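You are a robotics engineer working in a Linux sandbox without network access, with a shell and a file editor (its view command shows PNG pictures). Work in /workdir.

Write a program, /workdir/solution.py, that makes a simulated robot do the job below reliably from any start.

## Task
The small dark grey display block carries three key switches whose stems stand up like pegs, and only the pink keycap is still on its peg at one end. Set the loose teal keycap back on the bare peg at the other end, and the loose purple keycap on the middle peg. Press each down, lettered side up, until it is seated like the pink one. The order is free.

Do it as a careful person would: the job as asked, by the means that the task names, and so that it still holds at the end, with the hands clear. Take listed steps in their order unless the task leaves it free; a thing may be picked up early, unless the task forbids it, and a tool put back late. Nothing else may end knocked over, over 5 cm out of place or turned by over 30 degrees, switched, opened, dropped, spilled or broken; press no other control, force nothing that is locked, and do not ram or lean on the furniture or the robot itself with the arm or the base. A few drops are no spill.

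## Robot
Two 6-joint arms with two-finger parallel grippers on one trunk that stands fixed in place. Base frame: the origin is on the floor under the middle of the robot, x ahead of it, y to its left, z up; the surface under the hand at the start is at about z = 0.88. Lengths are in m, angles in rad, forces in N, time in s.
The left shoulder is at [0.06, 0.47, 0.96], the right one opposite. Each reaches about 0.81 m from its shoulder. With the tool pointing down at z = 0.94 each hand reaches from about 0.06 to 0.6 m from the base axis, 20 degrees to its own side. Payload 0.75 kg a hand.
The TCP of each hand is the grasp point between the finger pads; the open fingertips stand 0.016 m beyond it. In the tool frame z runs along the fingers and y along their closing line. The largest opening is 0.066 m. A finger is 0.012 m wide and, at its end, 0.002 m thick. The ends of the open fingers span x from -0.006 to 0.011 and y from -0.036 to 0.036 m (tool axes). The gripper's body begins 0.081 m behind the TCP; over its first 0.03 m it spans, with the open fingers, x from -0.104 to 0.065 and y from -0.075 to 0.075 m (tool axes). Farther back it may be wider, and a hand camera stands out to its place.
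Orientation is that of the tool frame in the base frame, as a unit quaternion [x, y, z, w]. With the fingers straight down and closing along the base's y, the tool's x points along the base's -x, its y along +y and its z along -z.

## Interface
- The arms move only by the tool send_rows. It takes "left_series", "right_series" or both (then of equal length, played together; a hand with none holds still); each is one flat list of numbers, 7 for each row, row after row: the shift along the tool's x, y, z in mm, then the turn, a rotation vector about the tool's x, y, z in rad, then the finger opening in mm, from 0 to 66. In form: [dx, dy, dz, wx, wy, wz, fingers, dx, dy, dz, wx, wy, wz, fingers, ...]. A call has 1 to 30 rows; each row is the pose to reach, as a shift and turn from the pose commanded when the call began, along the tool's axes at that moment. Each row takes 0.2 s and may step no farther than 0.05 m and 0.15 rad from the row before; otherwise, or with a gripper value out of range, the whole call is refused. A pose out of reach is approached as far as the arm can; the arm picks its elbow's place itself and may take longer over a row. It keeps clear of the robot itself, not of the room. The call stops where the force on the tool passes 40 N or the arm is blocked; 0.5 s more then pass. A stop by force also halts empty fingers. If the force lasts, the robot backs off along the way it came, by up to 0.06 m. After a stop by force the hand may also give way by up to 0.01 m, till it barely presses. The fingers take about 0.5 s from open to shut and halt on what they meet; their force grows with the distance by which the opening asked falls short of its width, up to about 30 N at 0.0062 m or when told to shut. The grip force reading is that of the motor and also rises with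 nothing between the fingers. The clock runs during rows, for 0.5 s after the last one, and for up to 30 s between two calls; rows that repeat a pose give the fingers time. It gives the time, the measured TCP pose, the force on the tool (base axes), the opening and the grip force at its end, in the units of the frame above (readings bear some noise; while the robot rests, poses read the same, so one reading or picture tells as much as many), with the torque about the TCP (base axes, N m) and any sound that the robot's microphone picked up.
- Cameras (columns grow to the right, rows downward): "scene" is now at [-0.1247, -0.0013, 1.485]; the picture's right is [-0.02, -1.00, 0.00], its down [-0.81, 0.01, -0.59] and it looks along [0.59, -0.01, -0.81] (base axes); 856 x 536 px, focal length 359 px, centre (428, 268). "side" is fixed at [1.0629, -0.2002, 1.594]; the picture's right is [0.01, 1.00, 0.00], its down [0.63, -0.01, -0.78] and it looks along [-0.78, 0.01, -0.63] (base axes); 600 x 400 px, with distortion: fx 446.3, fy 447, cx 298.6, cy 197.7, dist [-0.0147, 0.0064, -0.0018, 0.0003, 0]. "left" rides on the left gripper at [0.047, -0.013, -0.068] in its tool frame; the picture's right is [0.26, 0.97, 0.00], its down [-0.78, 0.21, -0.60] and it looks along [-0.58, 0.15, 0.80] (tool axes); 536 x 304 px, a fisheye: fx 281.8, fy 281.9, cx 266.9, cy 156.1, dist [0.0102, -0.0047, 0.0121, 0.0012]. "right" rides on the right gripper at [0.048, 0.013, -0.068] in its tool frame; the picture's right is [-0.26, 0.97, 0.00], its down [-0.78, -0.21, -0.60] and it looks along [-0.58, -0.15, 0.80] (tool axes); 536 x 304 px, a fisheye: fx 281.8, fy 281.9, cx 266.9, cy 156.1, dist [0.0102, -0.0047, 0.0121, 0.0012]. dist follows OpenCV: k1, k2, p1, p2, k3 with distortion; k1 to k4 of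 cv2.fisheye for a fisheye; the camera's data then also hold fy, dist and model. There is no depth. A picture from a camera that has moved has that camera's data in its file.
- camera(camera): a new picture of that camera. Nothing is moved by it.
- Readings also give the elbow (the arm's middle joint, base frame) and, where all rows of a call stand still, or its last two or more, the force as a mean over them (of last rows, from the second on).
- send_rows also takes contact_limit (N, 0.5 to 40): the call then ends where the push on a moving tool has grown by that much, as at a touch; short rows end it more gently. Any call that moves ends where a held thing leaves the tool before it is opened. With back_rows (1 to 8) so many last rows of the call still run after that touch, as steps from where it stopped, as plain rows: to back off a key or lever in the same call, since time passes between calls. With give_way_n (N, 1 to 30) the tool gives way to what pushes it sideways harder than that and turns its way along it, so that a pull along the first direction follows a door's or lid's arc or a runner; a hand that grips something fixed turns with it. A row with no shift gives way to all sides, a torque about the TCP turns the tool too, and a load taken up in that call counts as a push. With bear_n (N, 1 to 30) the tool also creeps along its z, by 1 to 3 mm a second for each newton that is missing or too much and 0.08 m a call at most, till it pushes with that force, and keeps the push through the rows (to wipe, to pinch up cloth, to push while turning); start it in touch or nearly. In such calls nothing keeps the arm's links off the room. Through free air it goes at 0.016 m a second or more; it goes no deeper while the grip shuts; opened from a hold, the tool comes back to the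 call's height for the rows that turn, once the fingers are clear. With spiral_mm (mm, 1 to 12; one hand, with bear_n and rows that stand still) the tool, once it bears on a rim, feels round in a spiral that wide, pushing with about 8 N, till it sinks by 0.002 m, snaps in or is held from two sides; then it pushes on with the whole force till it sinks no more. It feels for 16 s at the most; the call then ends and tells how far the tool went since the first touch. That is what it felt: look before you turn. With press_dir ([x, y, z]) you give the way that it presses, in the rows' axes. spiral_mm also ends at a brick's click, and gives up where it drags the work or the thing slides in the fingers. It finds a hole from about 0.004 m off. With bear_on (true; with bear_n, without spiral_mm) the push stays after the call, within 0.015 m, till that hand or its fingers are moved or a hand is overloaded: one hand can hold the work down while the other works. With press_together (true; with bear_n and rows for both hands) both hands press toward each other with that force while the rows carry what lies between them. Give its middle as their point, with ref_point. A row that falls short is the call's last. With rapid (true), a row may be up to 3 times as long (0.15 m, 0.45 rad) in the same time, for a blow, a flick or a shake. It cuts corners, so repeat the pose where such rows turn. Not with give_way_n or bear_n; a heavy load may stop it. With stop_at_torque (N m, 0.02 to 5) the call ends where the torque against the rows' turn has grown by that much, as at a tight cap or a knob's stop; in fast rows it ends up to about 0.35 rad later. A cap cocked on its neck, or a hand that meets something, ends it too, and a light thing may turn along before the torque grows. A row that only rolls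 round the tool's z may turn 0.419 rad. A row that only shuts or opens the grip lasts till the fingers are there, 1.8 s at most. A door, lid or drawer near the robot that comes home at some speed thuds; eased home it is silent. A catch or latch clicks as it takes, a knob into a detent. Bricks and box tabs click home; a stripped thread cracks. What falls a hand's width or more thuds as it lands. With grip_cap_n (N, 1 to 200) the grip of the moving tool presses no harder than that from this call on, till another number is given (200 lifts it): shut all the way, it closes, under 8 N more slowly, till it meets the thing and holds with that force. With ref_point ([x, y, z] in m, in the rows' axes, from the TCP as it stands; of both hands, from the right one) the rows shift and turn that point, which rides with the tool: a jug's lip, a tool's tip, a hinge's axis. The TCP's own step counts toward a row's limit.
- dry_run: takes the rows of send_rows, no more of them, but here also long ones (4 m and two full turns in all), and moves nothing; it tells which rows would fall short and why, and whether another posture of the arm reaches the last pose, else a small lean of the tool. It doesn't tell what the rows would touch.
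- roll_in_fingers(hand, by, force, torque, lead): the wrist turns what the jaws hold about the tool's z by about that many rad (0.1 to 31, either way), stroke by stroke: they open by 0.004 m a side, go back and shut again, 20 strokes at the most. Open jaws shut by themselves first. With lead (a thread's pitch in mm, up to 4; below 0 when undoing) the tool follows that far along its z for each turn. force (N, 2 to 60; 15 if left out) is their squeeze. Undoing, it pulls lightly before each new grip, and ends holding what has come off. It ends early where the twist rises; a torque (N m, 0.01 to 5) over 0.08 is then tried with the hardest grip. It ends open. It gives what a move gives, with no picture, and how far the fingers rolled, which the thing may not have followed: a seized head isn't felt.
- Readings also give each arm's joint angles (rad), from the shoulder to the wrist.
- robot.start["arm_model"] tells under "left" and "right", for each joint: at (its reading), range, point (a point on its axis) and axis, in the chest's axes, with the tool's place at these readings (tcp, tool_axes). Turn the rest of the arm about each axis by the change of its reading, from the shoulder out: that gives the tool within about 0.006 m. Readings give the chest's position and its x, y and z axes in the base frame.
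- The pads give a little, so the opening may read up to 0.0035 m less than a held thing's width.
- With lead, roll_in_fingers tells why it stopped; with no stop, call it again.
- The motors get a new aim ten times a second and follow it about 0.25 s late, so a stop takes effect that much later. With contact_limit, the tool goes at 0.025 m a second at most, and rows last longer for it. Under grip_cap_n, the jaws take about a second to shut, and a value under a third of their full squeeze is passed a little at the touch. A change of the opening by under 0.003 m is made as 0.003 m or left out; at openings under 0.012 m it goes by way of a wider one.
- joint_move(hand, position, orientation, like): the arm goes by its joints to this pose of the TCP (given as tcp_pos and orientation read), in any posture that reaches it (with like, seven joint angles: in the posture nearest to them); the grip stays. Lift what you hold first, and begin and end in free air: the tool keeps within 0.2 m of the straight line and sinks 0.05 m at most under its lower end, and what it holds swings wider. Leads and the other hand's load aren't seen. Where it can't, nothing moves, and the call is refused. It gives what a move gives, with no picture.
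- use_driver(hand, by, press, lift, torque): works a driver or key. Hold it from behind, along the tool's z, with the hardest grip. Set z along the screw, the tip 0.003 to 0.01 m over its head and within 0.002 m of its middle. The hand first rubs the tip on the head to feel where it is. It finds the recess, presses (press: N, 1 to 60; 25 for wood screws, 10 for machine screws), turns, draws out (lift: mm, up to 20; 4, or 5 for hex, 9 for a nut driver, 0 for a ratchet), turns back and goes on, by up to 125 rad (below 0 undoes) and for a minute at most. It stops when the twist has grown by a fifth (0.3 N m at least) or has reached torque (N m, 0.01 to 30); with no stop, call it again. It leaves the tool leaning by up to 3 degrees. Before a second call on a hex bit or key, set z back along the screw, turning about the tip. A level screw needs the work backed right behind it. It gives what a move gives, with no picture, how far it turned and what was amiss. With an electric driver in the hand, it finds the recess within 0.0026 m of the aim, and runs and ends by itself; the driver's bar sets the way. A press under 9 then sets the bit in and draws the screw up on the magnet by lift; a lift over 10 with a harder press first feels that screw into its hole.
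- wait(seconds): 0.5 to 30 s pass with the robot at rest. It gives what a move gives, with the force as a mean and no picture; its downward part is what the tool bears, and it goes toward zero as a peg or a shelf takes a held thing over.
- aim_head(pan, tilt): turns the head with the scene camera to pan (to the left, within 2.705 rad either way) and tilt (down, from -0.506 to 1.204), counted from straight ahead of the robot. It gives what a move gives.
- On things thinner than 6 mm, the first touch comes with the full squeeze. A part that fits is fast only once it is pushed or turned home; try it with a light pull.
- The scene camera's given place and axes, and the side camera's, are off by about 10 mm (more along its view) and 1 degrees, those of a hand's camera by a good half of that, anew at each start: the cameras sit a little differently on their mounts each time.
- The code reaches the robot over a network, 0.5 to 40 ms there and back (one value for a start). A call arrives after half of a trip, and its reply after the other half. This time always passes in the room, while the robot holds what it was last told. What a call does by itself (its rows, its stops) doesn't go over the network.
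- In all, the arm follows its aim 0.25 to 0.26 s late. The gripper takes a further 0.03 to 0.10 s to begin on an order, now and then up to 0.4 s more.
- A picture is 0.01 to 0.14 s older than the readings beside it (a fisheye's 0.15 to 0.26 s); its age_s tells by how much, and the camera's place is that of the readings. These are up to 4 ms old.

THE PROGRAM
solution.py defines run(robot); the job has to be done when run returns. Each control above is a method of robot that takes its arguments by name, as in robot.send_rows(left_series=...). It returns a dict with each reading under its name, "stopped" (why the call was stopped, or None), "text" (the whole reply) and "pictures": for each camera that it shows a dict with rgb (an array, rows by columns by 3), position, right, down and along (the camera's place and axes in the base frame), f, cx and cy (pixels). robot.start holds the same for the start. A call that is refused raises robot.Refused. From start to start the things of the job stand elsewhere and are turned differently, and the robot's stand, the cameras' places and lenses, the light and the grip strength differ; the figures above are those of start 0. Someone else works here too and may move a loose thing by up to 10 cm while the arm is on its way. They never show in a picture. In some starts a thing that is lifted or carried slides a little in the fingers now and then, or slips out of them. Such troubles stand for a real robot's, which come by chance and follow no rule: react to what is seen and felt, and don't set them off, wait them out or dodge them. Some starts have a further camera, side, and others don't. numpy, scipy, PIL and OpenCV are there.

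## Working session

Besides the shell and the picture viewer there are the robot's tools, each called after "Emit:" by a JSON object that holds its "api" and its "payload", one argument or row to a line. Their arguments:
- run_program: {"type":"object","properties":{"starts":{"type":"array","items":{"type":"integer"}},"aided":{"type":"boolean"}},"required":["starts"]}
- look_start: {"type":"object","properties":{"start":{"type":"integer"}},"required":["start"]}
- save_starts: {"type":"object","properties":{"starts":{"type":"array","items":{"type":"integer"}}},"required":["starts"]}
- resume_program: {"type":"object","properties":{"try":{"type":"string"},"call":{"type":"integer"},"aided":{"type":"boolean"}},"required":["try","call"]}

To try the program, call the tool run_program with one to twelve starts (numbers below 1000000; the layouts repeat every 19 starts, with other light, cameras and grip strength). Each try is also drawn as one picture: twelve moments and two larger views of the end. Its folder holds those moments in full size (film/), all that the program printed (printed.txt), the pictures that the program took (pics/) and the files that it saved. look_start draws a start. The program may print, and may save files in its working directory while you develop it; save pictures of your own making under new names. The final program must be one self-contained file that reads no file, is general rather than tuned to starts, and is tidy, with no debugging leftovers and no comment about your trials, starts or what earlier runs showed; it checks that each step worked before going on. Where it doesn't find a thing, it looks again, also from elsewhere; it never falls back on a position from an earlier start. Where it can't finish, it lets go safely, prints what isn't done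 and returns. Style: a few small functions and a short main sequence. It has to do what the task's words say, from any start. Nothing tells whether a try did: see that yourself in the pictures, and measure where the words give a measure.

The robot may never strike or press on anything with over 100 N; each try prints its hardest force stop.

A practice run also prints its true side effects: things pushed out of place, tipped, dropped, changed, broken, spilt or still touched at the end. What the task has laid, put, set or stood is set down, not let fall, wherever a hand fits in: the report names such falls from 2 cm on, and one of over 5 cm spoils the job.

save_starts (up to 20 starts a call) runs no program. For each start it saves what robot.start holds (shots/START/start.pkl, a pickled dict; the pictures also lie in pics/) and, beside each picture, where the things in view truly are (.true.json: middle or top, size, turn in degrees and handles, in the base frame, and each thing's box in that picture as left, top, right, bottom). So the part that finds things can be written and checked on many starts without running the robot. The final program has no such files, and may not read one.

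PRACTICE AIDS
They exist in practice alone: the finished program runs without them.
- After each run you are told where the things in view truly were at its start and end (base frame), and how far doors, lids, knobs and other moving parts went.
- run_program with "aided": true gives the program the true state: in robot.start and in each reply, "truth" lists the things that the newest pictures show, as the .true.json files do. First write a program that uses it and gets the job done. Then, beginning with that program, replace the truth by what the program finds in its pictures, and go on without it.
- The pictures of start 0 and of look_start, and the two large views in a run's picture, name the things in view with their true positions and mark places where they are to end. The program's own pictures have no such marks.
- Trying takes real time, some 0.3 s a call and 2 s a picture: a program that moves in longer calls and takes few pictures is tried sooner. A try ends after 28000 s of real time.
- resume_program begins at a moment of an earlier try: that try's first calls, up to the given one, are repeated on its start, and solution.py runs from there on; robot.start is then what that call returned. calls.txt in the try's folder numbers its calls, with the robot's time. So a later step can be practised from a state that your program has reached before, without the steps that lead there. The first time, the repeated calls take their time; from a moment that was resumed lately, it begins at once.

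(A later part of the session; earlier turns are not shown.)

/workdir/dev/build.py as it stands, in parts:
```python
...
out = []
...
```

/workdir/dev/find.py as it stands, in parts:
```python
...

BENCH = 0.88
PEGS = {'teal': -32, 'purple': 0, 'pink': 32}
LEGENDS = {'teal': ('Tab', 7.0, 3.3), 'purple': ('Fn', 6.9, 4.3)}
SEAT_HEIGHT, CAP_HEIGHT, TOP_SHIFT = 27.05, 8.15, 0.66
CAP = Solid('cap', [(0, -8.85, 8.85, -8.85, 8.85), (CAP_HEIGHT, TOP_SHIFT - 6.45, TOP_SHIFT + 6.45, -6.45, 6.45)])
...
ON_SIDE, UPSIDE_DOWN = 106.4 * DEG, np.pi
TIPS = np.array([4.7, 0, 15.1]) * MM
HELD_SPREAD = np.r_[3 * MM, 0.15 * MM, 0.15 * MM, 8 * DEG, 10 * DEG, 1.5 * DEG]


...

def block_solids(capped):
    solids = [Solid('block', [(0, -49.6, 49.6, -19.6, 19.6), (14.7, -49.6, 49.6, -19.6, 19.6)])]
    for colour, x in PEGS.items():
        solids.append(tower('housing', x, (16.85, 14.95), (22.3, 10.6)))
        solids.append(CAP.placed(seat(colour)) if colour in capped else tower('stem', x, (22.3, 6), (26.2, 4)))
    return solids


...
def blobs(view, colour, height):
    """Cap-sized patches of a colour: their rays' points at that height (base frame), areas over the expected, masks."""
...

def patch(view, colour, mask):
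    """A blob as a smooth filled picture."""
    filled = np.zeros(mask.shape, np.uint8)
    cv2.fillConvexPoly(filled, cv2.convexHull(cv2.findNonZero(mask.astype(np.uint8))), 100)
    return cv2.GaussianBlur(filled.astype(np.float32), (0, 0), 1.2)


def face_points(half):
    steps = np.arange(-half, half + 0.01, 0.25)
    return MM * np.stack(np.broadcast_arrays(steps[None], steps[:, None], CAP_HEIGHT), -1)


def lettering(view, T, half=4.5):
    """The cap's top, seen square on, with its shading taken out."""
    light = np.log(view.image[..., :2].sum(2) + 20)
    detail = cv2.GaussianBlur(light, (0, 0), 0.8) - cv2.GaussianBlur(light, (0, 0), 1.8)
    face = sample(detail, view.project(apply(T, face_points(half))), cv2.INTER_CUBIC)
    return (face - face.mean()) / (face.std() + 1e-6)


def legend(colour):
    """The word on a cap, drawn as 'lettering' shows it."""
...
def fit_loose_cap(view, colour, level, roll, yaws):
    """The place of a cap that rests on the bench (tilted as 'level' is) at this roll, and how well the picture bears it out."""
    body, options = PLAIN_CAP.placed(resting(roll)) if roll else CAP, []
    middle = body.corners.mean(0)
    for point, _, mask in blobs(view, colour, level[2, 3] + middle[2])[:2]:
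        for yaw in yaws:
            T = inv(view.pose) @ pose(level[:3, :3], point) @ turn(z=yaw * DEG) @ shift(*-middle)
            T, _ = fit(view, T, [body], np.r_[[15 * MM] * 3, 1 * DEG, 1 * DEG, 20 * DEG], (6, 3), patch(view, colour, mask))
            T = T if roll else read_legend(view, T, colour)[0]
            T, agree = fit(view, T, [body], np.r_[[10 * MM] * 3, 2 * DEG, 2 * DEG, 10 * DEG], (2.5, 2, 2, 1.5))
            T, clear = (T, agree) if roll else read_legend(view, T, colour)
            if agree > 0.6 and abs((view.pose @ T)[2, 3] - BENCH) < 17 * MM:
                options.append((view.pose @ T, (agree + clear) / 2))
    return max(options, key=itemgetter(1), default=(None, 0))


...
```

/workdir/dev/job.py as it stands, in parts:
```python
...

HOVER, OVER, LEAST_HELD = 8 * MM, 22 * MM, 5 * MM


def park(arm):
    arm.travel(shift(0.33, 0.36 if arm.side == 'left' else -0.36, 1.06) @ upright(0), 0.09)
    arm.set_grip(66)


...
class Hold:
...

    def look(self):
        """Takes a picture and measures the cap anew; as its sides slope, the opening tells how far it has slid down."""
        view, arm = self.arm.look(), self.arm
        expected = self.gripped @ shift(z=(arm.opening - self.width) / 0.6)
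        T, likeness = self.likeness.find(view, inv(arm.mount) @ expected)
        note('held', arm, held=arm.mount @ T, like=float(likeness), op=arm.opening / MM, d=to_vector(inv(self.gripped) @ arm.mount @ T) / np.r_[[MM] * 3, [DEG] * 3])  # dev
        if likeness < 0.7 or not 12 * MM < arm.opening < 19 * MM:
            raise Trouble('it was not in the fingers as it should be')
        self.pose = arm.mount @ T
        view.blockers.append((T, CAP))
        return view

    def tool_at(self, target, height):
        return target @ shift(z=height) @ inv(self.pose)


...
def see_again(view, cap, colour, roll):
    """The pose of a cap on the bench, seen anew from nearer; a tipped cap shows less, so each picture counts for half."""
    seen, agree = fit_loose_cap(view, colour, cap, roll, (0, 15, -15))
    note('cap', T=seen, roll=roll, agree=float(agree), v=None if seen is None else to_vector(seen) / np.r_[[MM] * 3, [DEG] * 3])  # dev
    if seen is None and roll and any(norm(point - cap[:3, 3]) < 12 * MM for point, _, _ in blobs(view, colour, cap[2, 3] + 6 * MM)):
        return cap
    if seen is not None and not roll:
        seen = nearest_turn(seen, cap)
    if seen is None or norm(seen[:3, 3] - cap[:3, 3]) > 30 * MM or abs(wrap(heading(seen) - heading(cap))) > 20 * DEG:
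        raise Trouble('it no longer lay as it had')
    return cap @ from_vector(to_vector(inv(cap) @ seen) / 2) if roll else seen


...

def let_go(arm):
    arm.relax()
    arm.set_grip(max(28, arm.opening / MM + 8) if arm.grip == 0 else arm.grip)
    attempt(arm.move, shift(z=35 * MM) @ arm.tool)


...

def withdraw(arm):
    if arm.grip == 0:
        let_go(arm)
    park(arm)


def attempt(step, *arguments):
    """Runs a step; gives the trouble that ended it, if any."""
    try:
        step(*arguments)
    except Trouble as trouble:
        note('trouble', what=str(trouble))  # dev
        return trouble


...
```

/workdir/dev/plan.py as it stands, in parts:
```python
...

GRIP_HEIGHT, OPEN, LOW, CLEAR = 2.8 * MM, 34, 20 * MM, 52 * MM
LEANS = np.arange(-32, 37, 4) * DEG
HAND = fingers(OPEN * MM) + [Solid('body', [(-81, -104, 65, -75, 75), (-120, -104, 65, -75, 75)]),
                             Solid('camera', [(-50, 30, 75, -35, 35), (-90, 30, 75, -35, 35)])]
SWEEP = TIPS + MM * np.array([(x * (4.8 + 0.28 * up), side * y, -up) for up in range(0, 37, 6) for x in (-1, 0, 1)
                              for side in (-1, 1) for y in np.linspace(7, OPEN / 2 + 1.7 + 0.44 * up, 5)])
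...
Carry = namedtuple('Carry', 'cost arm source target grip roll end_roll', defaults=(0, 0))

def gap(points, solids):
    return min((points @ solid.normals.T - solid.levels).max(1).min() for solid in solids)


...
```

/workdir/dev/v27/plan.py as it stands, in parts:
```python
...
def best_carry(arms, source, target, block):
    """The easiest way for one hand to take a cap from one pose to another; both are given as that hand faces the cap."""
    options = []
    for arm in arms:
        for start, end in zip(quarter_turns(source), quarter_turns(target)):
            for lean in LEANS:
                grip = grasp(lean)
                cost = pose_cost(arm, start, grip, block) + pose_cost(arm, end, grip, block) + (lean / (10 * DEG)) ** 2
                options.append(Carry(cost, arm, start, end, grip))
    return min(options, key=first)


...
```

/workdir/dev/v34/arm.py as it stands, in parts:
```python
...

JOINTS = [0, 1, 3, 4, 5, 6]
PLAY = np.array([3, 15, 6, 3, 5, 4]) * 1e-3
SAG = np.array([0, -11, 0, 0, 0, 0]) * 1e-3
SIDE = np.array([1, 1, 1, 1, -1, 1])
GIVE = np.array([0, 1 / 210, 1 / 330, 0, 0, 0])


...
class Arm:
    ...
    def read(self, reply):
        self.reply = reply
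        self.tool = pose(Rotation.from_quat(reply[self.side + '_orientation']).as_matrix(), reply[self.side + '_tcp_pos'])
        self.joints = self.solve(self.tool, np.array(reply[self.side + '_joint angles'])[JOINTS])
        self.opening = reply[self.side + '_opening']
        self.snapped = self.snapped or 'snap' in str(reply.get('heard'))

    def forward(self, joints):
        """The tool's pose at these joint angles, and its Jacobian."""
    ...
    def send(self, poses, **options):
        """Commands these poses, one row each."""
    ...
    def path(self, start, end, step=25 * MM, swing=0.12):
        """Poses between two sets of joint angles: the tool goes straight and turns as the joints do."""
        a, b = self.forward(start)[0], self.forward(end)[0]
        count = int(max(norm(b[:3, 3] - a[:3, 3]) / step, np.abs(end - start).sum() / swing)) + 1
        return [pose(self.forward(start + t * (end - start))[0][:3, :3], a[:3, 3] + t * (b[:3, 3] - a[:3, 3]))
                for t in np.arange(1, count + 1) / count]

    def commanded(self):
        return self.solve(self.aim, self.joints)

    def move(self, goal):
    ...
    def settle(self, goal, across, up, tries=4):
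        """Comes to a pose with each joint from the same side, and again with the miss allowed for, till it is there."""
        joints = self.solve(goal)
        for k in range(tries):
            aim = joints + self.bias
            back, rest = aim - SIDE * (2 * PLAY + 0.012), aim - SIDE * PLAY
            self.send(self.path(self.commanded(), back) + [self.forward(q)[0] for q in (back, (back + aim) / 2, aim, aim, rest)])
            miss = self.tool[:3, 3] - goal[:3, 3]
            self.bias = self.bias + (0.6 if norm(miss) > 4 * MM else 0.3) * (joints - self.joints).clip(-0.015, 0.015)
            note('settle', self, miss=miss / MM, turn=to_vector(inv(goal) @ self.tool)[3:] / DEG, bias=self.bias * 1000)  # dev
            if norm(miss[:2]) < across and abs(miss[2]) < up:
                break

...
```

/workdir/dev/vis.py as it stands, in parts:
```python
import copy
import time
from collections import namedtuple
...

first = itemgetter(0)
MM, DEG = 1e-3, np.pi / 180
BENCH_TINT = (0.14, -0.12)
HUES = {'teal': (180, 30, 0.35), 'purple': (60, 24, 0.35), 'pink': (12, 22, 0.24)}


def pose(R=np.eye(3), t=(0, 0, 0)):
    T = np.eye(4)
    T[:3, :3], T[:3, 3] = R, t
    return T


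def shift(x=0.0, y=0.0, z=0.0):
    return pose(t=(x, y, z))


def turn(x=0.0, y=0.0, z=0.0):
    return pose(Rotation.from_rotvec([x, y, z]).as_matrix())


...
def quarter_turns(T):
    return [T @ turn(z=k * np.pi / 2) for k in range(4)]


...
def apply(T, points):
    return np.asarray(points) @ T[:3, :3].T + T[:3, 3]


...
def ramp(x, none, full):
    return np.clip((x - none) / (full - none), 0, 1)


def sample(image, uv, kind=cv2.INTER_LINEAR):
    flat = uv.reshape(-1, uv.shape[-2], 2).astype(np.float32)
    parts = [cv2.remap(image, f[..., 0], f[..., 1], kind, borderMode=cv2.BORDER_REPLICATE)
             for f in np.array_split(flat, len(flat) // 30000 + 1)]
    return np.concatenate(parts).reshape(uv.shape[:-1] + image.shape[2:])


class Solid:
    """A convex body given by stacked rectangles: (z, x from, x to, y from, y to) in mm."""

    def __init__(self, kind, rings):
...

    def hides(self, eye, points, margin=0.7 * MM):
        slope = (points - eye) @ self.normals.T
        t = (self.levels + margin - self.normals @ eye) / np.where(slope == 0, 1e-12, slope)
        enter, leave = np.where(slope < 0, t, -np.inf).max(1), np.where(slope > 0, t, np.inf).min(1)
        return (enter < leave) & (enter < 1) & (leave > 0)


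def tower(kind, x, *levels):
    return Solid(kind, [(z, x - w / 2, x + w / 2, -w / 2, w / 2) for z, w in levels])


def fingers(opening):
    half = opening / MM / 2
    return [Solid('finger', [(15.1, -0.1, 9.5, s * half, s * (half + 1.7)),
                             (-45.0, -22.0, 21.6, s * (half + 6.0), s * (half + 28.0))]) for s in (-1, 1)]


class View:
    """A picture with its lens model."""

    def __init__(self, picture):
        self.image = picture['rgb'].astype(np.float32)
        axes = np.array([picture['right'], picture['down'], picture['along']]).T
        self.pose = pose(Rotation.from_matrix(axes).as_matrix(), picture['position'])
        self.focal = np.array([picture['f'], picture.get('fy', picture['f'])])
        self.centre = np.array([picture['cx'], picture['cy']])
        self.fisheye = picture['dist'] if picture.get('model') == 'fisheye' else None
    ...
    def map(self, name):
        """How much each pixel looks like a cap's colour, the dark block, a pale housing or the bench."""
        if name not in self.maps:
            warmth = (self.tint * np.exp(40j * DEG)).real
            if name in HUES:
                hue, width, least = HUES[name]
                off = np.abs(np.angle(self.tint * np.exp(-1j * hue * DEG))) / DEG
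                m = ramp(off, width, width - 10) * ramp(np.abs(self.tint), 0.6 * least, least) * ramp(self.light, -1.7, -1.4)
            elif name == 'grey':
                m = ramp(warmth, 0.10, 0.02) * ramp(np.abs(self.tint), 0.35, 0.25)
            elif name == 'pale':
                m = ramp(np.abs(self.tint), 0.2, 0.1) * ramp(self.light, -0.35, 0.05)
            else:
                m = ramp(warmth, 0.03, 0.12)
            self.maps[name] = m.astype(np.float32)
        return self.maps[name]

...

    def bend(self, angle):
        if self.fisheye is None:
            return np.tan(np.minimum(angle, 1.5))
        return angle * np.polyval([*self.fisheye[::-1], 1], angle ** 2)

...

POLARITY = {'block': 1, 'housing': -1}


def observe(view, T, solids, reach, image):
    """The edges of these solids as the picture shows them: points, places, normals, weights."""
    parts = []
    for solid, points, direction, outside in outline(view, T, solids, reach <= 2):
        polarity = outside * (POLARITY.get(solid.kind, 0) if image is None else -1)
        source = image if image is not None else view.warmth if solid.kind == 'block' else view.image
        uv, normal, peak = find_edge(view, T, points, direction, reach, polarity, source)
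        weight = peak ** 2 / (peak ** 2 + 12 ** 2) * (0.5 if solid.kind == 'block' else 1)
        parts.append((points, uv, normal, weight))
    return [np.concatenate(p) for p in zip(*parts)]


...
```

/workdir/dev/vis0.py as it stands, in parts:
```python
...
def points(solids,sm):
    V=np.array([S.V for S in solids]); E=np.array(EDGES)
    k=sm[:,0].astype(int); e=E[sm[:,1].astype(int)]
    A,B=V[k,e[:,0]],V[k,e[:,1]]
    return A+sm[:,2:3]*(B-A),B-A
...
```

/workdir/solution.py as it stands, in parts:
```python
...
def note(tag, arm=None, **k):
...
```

```bash
cd /workdir/dev && python3 - <<'E'
def edit(name, *pairs):
    s=open(name).read()
    for a,b in pairs:
        assert s.count(a)==1,(name,a,s.count(a))
        s=s.replace(a,b)
    open(name,'w').write(s)
edit('vis.py',
('import copy\n','''"""Sets the loose teal and purple keycaps back on their pegs on the display block.

The head's camera finds the block and the caps roughly. A hand's camera then guides the fingers round a cap,
measures how it sits in them and guides it over its peg, where it is pressed till it snaps home. After any
trouble the hand lets go safely and the job goes on from a fresh look.

Poses are 4 x 4 matrices in metres; shapes and finger openings are written in millimetres.
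"""
import copy
'''),
('''first = itemgetter(0)
MM, DEG = 1e-3, np.pi / 180
BENCH_TINT = (0.14, -0.12)
HUES = {'teal': (180, 30, 0.35), 'purple': (60, 24, 0.35), 'pink': (12, 22, 0.24)}
''','''# ---- Poses and shapes ----

MM, DEG = 1e-3, np.pi / 180
first = itemgetter(0)
'''),
('''class View:
''','''# ---- Measuring in pictures ----

BENCH_TINT = (0.14, -0.12)  # log of red and of blue over green; the white balance goes by it
HUES = {'teal': (180, 30, 0.35), 'purple': (60, 24, 0.35), 'pink': (12, 22, 0.24)}  # hue, its spread, least strength
POLARITY = {'block': 1, 'housing': -1}  # whether the picture brightens or darkens outwards across an outline


class View:
'''),
('''POLARITY = {'block': 1, 'housing': -1}


def observe''','def observe'),
('''    def hides(self, eye, points, margin=0.7 * MM):
''','''    def hides(self, eye, points, margin=0.7 * MM):
        """Which of these points the body hides from an eye."""
'''),
('''def tower(kind, x, *levels):
''','''def tower(kind, x, *levels):
    """A solid with square levels, each given by its height and width."""
'''),
('''def fingers(opening):
''','''def fingers(opening):
    """Both fingers in the tool's frame."""
'''),
('''def sample(image, uv, kind=cv2.INTER_LINEAR):
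    flat = uv.reshape(-1, uv.shape[-2], 2).astype(np.float32)
    parts = [cv2.remap(image, f[..., 0], f[..., 1], kind, borderMode=cv2.BORDER_REPLICATE)
             for f in np.array_split(flat, len(flat) // 30000 + 1)]
    return np.concatenate(parts).reshape(uv.shape[:-1] + image.shape[2:])


''',''),
('''class View:
''','''def sample(image, uv, kind=cv2.INTER_LINEAR):
    """The picture's values at these places."""
    flat = uv.reshape(-1, uv.shape[-2], 2).astype(np.float32)
    parts = [cv2.remap(image, f[..., 0], f[..., 1], kind, borderMode=cv2.BORDER_REPLICATE)
             for f in np.array_split(flat, len(flat) // 30000 + 1)]
    return np.concatenate(parts).reshape(uv.shape[:-1] + image.shape[2:])


class View:
'''),
('''    def bend(self, angle):
''','''    def bend(self, angle):
        """How far from the picture's centre, in focal lengths, a ray lands that is so far off the axis."""
'''),
('''            warmth = (self.tint * np.exp(40j * DEG)).real
''','''            warmth = (self.tint * np.exp(40j * DEG)).real
'''),
)
edit('find.py',
('''BENCH = 0.88
PEGS = {'teal': -32, 'purple': 0, 'pink': 32}
LEGENDS = {'teal': ('Tab', 7.0, 3.3), 'purple': ('Fn', 6.9, 4.3)}
''','''# ---- Finding the block, the caps and the fingers ----

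BENCH = 0.88
PEGS = {'teal': -32, 'purple': 0, 'pink': 32}  # along the block
LEGENDS = {'teal': ('Tab', 7.0, 3.3), 'purple': ('Fn', 6.9, 4.3)}  # word, width, height
'''),
('TIPS = np.array([4.7, 0, 15.1]) * MM\n','TIPS = np.array([4.7, 0, 15.1]) * MM  # between the fingertips, in the tool\'s frame\n'),
('10 * DEG, 1.5 * DEG]\n','10 * DEG, 1.5 * DEG]  # how freely a held cap can shift and turn\n'),
('''def block_solids(capped):
''','''def block_solids(capped):
    """The block with its switches, each with its cap or its bare stem."""
'''),
('def patch(view, colour, mask):','def patch(mask):'),('patch(view, colour, mask))','patch(mask))'),
('''def face_points(half):
''','''def face_points(half):
    """A square grid on a cap's top."""
'''),
)
edit('arm.py',
('''JOINTS = [0, 1, 3, 4, 5, 6]
PLAY = np.array([3, 15, 6, 3, 5, 4]) * 1e-3
SAG = np.array([0, -11, 0, 0, 0, 0]) * 1e-3
SIDE = np.array([1, 1, 1, 1, -1, 1])
GIVE = np.array([0, 1 / 210, 1 / 330, 0, 0, 0])
''','''# ---- Moving the soft arms ----

JOINTS = [0, 1, 3, 4, 5, 6]  # the readings of the joints that move
PLAY = np.array([3, 15, 6, 3, 5, 4]) * 1e-3  # how far friction keeps each joint behind its command (rad)
SAG = np.array([0, -11, 0, 0, 0, 0]) * 1e-3  # the lead that makes up for the arm's weight (rad)
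SIDE = np.array([1, 1, 1, 1, -1, 1])  # the way each joint turns as it comes to rest
GIVE = np.array([0, 1 / 210, 1 / 330, 0, 0, 0])  # rad per N m
'''),
('''    def commanded(self):
''','''    def commanded(self):
        """The joint angles that the arm is aiming for."""
'''),
('''    def look(self):
''','''    def look(self):
        """A picture from the hand's camera, once the arm is at rest."""
'''),
)
edit('plan.py',
('''GRIP_HEIGHT, OPEN, LOW, CLEAR = 2.8 * MM, 34, 20 * MM, 52 * MM
''','''# ---- Choosing a hand, a grip and a goal ----

GRIP_HEIGHT, OPEN = 2.8 * MM, 34
LOW, CLEAR = 20 * MM, 52 * MM  # heights for carrying: over bare bench, and over the block
'''),
('SWEEP = TIPS','# The room that the fingers sweep as they shut, and the bulk of the block, as points.\nSWEEP = TIPS'),
('''def gap(points, solids):
''','''def gap(points, solids):
    """About how far the nearest of these points lies outside the solids."""
'''),
)
edit('job.py',
('''HOVER, OVER, LEAST_HELD = 8 * MM, 22 * MM, 5 * MM
''','''# ---- The job ----

HOVER, OVER = 8 * MM, 22 * MM  # heights over a goal: for lining up, and for the first look
LEAST_HELD = 5 * MM  # fingers that shut farther than this hold nothing
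'''),
('''def park(arm):
''','''def park(arm):
    """Takes the hand out of the head's view of the job and opens it."""
'''),
('''    def tool_at(self, target, height):
''','''    def tool_at(self, target, height):
        """The tool's pose that puts the cap so high over a target."""
'''),
('''def let_go(arm):
''','''def let_go(arm):
    """Takes the push off, opens the fingers and lifts them clear."""
'''),
('''def withdraw(arm):
''','''def withdraw(arm):
    """Leaves the hand empty and clear of the job."""
'''),
('''    """Runs a step; gives the trouble that ended it, if any."""''','''    """Runs a step; gives the trouble that ended it, if any. A picture or plan that cannot be worked out is a trouble too."""'''),
('except Trouble as trouble:','except (Trouble, ValueError, cv2.error) as trouble:'),
)
E
sh b.sh final; cd ..; awk '{ if (length($0)>130) print length($0)": "NR": "$0 }' solution.py | cut -c1-175; python3 -m pyflakes solution.py 2>&1 | head; grep -n "note(\|dev\b" solution.py
```

```text
1197 solution.py
132: 383:     around = [(x, y, 12) for x in range(-48, 49, 6) for y in (-25, 25)] + [(x, y, 12) for x in (-55, 55) for y in range(-18, 19, 6)]
150: 420:     turns = [pose(turn(z=a * DEG)[:3, :3], depth * MM * ray) for depth in range(-6, 7, 3) for a in np.arange(-4, 4.1) * (2.5 if span > 5 * MM else 1)]
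138: 473:     options = [(cv2.matchTemplate(lettering(view, option @ shift(TOP_SHIFT * MM), 6), legend(colour), cv2.TM_CCOEFF_NORMED).max(), option)
135: 586:         for R, axis, point in zip(Rotation.from_rotvec(self.axes * (joints - self.zero)[:, None]).as_matrix(), self.axes, self.points):
139: 799:         spots = [shift(x, y, self.block[2, 3]) for x in nearest + np.array([0, 0.03, 0.06]) for y in np.arange(-width, width + 0.01, 0.03)]
132: 811:         return min((Carry(self.cost(arm, start, grip) + self.cost(arm, end, grip) + (lean / (10 * DEG)) ** 2, arm, start, end, grip)
135: 826:         """A carry that rolls a tipped cap past its balance towards upright; where no hand can do that here, one that only moves it."""
137: 828:         ways, angle = ([(faces[0], roll), (faces[2], -roll)], 56 * DEG) if roll == ON_SIDE else (product(faces, (roll, -roll)), 68 * DEG)
133: 839:         """A carry that takes a cap off or away from the block, however it lies, with the fingers clear of the block as they shut."""
133: 928:     for roll, yaws, least in ((0, (0, 22, 45, -22), 0.63), (UPSIDE_DOWN, (0, 22, 45, -22), 0.8), (ON_SIDE, range(0, 360, 30), 0.75)):
132: 1012:     if seen is None and roll and any(norm(point - cap[:3, 3]) < 12 * MM for point, _, _ in blobs(view, colour, cap[2, 3] + 6 * MM)):
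python3.13: No module named pyflakes
```

```bash
cd /workdir && awk '{ if (length($0)>122 && length($0)<=130) print NR": "$0 }' solution.py; python3 - <<'E'
import ast,re,collections
src=open('solution.py').read(); t=ast.parse(src)
words=collections.Counter(re.findall(r'[A-Za-z_]\w*',src))
for n in ast.walk(t):
    if isinstance(n,(ast.FunctionDef,ast.ClassDef)) and words[n.name]<2: print('unused def',n.name)
    if isinstance(n,ast.FunctionDef):
        st={x.id for x in ast.walk(n) if isinstance(x,ast.Name) and isinstance(x.ctx,ast.Store)}|{a.arg for a in n.args.args}
        ld={x.id for x in ast.walk(n) if isinstance(x,ast.Name) and isinstance(x.ctx,ast.Load)}
        if st-ld-{'_','self'}: print(n.name,st-ld-{'_','self'})
for n in t.body:
    if isinstance(n,ast.Assign):
        for x in ast.walk(n.targets[0]):
            if isinstance(x,ast.Name) and words[x.id]<2: print('unused',x.id)
E
```

```text
97:         other.corners, other.middles, other.normals = apply(T, self.corners), apply(T, self.middles), self.normals @ T[:3, :3].T
166:                 m = ramp(off, width, width - 10) * ramp(np.abs(self.tint), 0.6 * least, least) * ramp(self.light, -1.7, -1.4)
312: HELD_SPREAD = np.r_[3 * MM, 0.15 * MM, 0.15 * MM, 8 * DEG, 10 * DEG, 1.5 * DEG]  # how freely a held cap can shift and turn
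321:     """The pose of a cap that is rolled so far about y and touches the ground, with the middle of its foot over the origin."""
339:         for start, step, outside in (((9.5, y, 15.2), (-9.6, 0, -0.3), s), ((-0.1, y - s * 0.1, 14.9), (-8, s * 2.2, -22), s),
387:         marks.append((colour, 1, [(*p, 35.2) for p in ring]) if colour in capped else ('pale', 0.5, [(*p, 22.3) for p in ring]))
479:     """The place of a cap that rests on the bench (tilted as 'level' is) at this roll, and how well the picture bears it out."""
669:             self.send(self.path(self.commanded(), back) + [self.forward(q)[0] for q in (back, (back + aim) / 2, aim, aim, rest)])
756:     """The tool's pose at a cap's place: it grips an upright cap by its sloping sides, a tipped one by the edges of its foot."""
785:         """How high to carry a cap across the bench: low, so that it cannot fall far, unless something lies near the way."""
810:         """The easiest way for one hand to take a cap from one pose to another; both are given as that hand faces the cap."""
816:         """A carry to the peg, or, where no hand reaches both well, to a spot from which the other hand takes the cap on."""
905:     """The block's fine pose in a hand's picture: within a span of where it was, or else anywhere; None where it isn't seen."""
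997:     """Gives the drop once the shoulder will let a pose of the hand down on this place; till then it moves the hand nearer."""
1142:     """One carry of a cap: onto its peg, or to a spot on the bench to free it, to right it or to pass it to the other hand."""
1178:     """Runs a step; gives the trouble that ended it, if any. A picture or plan that cannot be worked out is a trouble too."""
see_again {'agree'}
unused def run
settle {'k'}
```

```bash
cd /workdir/dev && python3 - <<'E'
def edit(name, *pairs):
    s=open(name).read()
    for a,b in pairs:
        assert s.count(a)==1,(name,a,s.count(a))
        s=s.replace(a,b)
    open(name,'w').write(s)
edit('vis.py',
('''        other.corners, other.middles, other.normals = apply(T, self.corners), apply(T, self.middles), self.normals @ T[:3, :3].T
''','''        other.corners, other.middles = apply(T, self.corners), apply(T, self.middles)
        other.normals = self.normals @ T[:3, :3].T
'''),
('''                m = ramp(off, width, width - 10) * ramp(np.abs(self.tint), 0.6 * least, least) * ramp(self.light, -1.7, -1.4)
''','''                m = ramp(off, width, width - 10) * ramp(np.abs(self.tint), 0.6 * least, least)
                m = m * ramp(self.light, -1.7, -1.4)
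'''))
edit('find.py',
('''  # how freely a held cap can shift and turn''','''  # how freely a held cap moves'''),
('"""The pose of a cap that is rolled so far about y and touches the ground, with the middle of its foot over the origin."""','"""The pose of a cap that is rolled so far about y and touches the ground, the middle of its foot over the origin."""'),
('''(((9.5, y, 15.2), (-9.6, 0, -0.3), s), ((-0.1''','''(((9.5, y, 15.2), (-9.6, 0, -0.3), s),
                                     ((-0.1'''),
('''for y in (-25, 25)] + [(x, y, 12) for x in (-55, 55)''','''for y in (-25, 25)]
    around += [(x, y, 12) for x in (-55, 55)'''),
('''        marks.append((colour, 1, [(*p, 35.2) for p in ring]) if colour in capped else ('pale', 0.5, [(*p, 22.3) for p in ring]))
''','''        name, weight, height = (colour, 1, 35.2) if colour in capped else ('pale', 0.5, 22.3)
        marks.append((name, weight, [(*p, height) for p in ring]))
'''),
('''    turns = [pose(turn(z=a * DEG)[:3, :3], depth * MM * ray) for depth in range(-6, 7, 3) for a in np.arange(-4, 4.1) * (2.5 if span > 5 * MM else 1)]
''','''    yaws = np.arange(-4, 4.1) * (2.5 if span > 5 * MM else 1) * DEG
    turns = [pose(turn(z=yaw)[:3, :3], depth * MM * ray) for depth in range(-6, 7, 3) for yaw in yaws]
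'''),
('''    options = [(cv2.matchTemplate(lettering(view, option @ shift(TOP_SHIFT * MM), 6), legend(colour), cv2.TM_CCOEFF_NORMED).max(), option)
               for option in quarter_turns(T)]
    return max(options, key=first)[::-1]
''','''    options = quarter_turns(T)
    faces = [lettering(view, option @ shift(TOP_SHIFT * MM), 6) for option in options]
    scores = [cv2.matchTemplate(face, legend(colour), cv2.TM_CCOEFF_NORMED).max() for face in faces]
    return options[np.argmax(scores)], max(scores)
'''),
('"""The place of a cap that rests on the bench (tilted as \'level\' is) at this roll, and how well the picture bears it out."""','"""The place of a cap that rests at this roll on the bench (tilted as \'level\' is), and how well the picture agrees."""'),
)
edit('arm.py',
('''        for R, axis, point in zip(Rotation.from_rotvec(self.axes * (joints - self.zero)[:, None]).as_matrix(), self.axes, self.points):
''','''        turns = Rotation.from_rotvec(self.axes * (joints - self.zero)[:, None]).as_matrix()
        for R, axis, point in zip(turns, self.axes, self.points):
'''),
('for k in range(tries):','for _ in range(tries):'),
('''            self.send(self.path(self.commanded(), back) + [self.forward(q)[0] for q in (back, (back + aim) / 2, aim, aim, rest)])
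''','''            approach = [self.forward(q)[0] for q in (back, (back + aim) / 2, aim, aim, rest)]
            self.send(self.path(self.commanded(), back) + approach)
'''))
edit('plan.py',
('"""The tool\'s pose at a cap\'s place: it grips an upright cap by its sloping sides, a tipped one by the edges of its foot."""','"""The tool\'s pose at a cap\'s place: it grips an upright cap by its sloping sides, a tipped one by its foot\'s edges."""'),
('"""How high to carry a cap across the bench: low, so that it cannot fall far, unless something lies near the way."""','"""How high to carry a cap over the bench: low, so that it cannot fall far, unless something is near the way."""'),
('''for x in nearest + np.array([0, 0.03, 0.06]) for y in np.arange(''','''for x in nearest + np.array([0, 0.03, 0.06])
                 for y in np.arange('''),
('"""The easiest way for one hand to take a cap from one pose to another; both are given as that hand faces the cap."""','"""The easiest way for one hand to take a cap from one pose to another; the carry gives both as it faces them."""'),
('''        return min((Carry(self.cost(arm, start, grip) + self.cost(arm, end, grip) + (lean / (10 * DEG)) ** 2, arm, start, end, grip)
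                    for lean, grip in zip(LEANS, map(grasp, LEANS)) for arm in self.arms
                    for start, end in zip(quarter_turns(source), quarter_turns(target))), key=first)
''','''        options = []
        for lean, arm, (start, end) in product(LEANS, self.arms, zip(quarter_turns(source), quarter_turns(target))):
            grip = grasp(lean)
            cost = self.cost(arm, start, grip) + self.cost(arm, end, grip) + (lean / (10 * DEG)) ** 2
            options.append(Carry(cost, arm, start, end, grip))
        return min(options, key=first)
'''),
('"""A carry to the peg, or, where no hand reaches both well, to a spot from which the other hand takes the cap on."""','"""A carry to the peg, or, where no hand reaches both well, to a spot from which the other hand goes on."""'),
('"""A carry that rolls a tipped cap past its balance towards upright; where no hand can do that here, one that only moves it."""','"""A carry that rolls a tipped cap past its balance towards upright, or else only moves it to a handier spot."""'),
('''        ways, angle = ([(faces[0], roll), (faces[2], -roll)], 56 * DEG) if roll == ON_SIDE else (product(faces, (roll, -roll)), 68 * DEG)
''','''        ways = [(faces[0], roll), (faces[2], -roll)] if roll == ON_SIDE else product(faces, (roll, -roll))
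        angle = (56 if roll == ON_SIDE else 68) * DEG
'''),
('"""A carry that takes a cap off or away from the block, however it lies, with the fingers clear of the block as they shut."""','"""A carry that takes a cap off or away from the block, however it lies; the fingers shut clear of the block."""'),
)
edit('job.py',
('"""The block\'s fine pose in a hand\'s picture: within a span of where it was, or else anywhere; None where it isn\'t seen."""','"""The block\'s fine pose in a hand\'s picture: within a span of where it was, or else anywhere; None if unseen."""'),
('''(UPSIDE_DOWN, (0, 22, 45, -22), 0.8), (ON_SIDE''','''(UPSIDE_DOWN, (0, 22, 45, -22), 0.8),
                              (ON_SIDE'''),
('"""Gives the drop once the shoulder will let a pose of the hand down on this place; till then it moves the hand nearer."""','"""Gives the drop once the shoulder will let a pose of the hand down on this place; till then it moves nearer."""'),
('''    if seen is None and roll and any(norm(point - cap[:3, 3]) < 12 * MM for point, _, _ in blobs(view, colour, cap[2, 3] + 6 * MM)):
        return cap
''','''    if seen is None and roll:
        if any(norm(point - cap[:3, 3]) < 12 * MM for point, _, _ in blobs(view, colour, cap[2, 3] + 6 * MM)):
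            return cap
'''),
('''    seen, agree = fit_loose_cap(view, colour, cap, roll, (0, 15, -15))
    note('cap', T=seen, roll=roll, agree=float(agree), v=''','''    seen, _ = fit_loose_cap(view, colour, cap, roll, (0, 15, -15))
    note('cap', T=seen, roll=roll, agree=float(_), v='''),
('"""One carry of a cap: onto its peg, or to a spot on the bench to free it, to right it or to pass it to the other hand."""','"""One carry of a cap: onto its peg, or to a spot on the bench to free it, right it or pass it to the other hand."""'),
('"""Runs a step; gives the trouble that ended it, if any. A picture or plan that cannot be worked out is a trouble too."""','"""Runs a step; gives the trouble that ended it, if any, such as a picture that could not be measured."""'),
)
E
python3 t46.py | head -5; sh b.sh final; cd ..; awk '{ if (length($0)>124) print length($0)": "NR }' solution.py; sed -n 1,22p solution.py; tail -32 solution.py; mkdir -p dev/v37 && cp dev/{vis,find,arm,plan,job}.py solution.py dev/v37/
```

```text
0 [0.481 0.041] -86 l c4.1 l16 s0.747/0.935  | l c10.7 l24 s0.935/0.930 
1 [0.319 0.061] -79 l c0.4 l0 s0.809/0.801  | r c5.5 l20 s0.793/0.927 
2 [0.308 0.07 ] -149 l c0.1 l0 s0.808/0.832  | r c5.7 l20 s0.793/0.930 
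3 [ 0.312 -0.003] -163 l c0.5 l4 s0.793/0.922  | r c1.1 l4 s0.864/0.907 
4 [0.478 0.11 ] 67 l c2.6 l12 s0.846/0.910  | r c1.8 l12 s0.838/0.915 relay
1213 solution.py
"""Sets the loose teal and purple keycaps back on their pegs on the display block.

The head's camera finds the block and the caps roughly. A hand's camera then guides the fingers round a cap,
measures how it sits in them and guides it over its peg, where it is pressed till it snaps home. After any
trouble the hand lets go safely and the job goes on from a fresh look.

Poses are 4 x 4 matrices in metres; shapes and finger openings are written in millimetres.
"""
import copy
import time
from collections import namedtuple
from itertools import chain, product
from operator import itemgetter

import cv2
import numpy as np
from numpy.linalg import inv, norm
from scipy.spatial.transform import Rotation

# ---- Poses and shapes ----

MM, DEG = 1e-3, np.pi / 180
    if arm.snapped:
        check_seat(arm, colour, block, capped)


def withdraw(arm):
    """Leaves the hand empty and clear of the job."""
    if arm.grip == 0:
        let_go(arm)
    park(arm)


def attempt(step, *arguments):
    """Runs a step; gives the trouble that ended it, if any, such as a picture that could not be measured."""
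    try:
        step(*arguments)
    except (Trouble, ValueError, cv2.error) as trouble:
        return trouble


def run(robot):
    arms, capped, troubles = [Arm(robot, 'left'), Arm(robot, 'right')], {'pink'}, {}
    for arm in arms:
        attempt(prepare, arm)
    for colour in (['teal'] * 4 + ['purple'] * 4) * 4:
        if colour not in capped:
            troubles[colour] = attempt(carry_cap, robot, arms, colour, capped)
            for arm in arms:
                attempt(withdraw, arm)
    for colour, trouble in troubles.items():
        if trouble or colour not in capped:
            print(f'Not done: the {colour} cap; {trouble or "it is still loose"}.')
```

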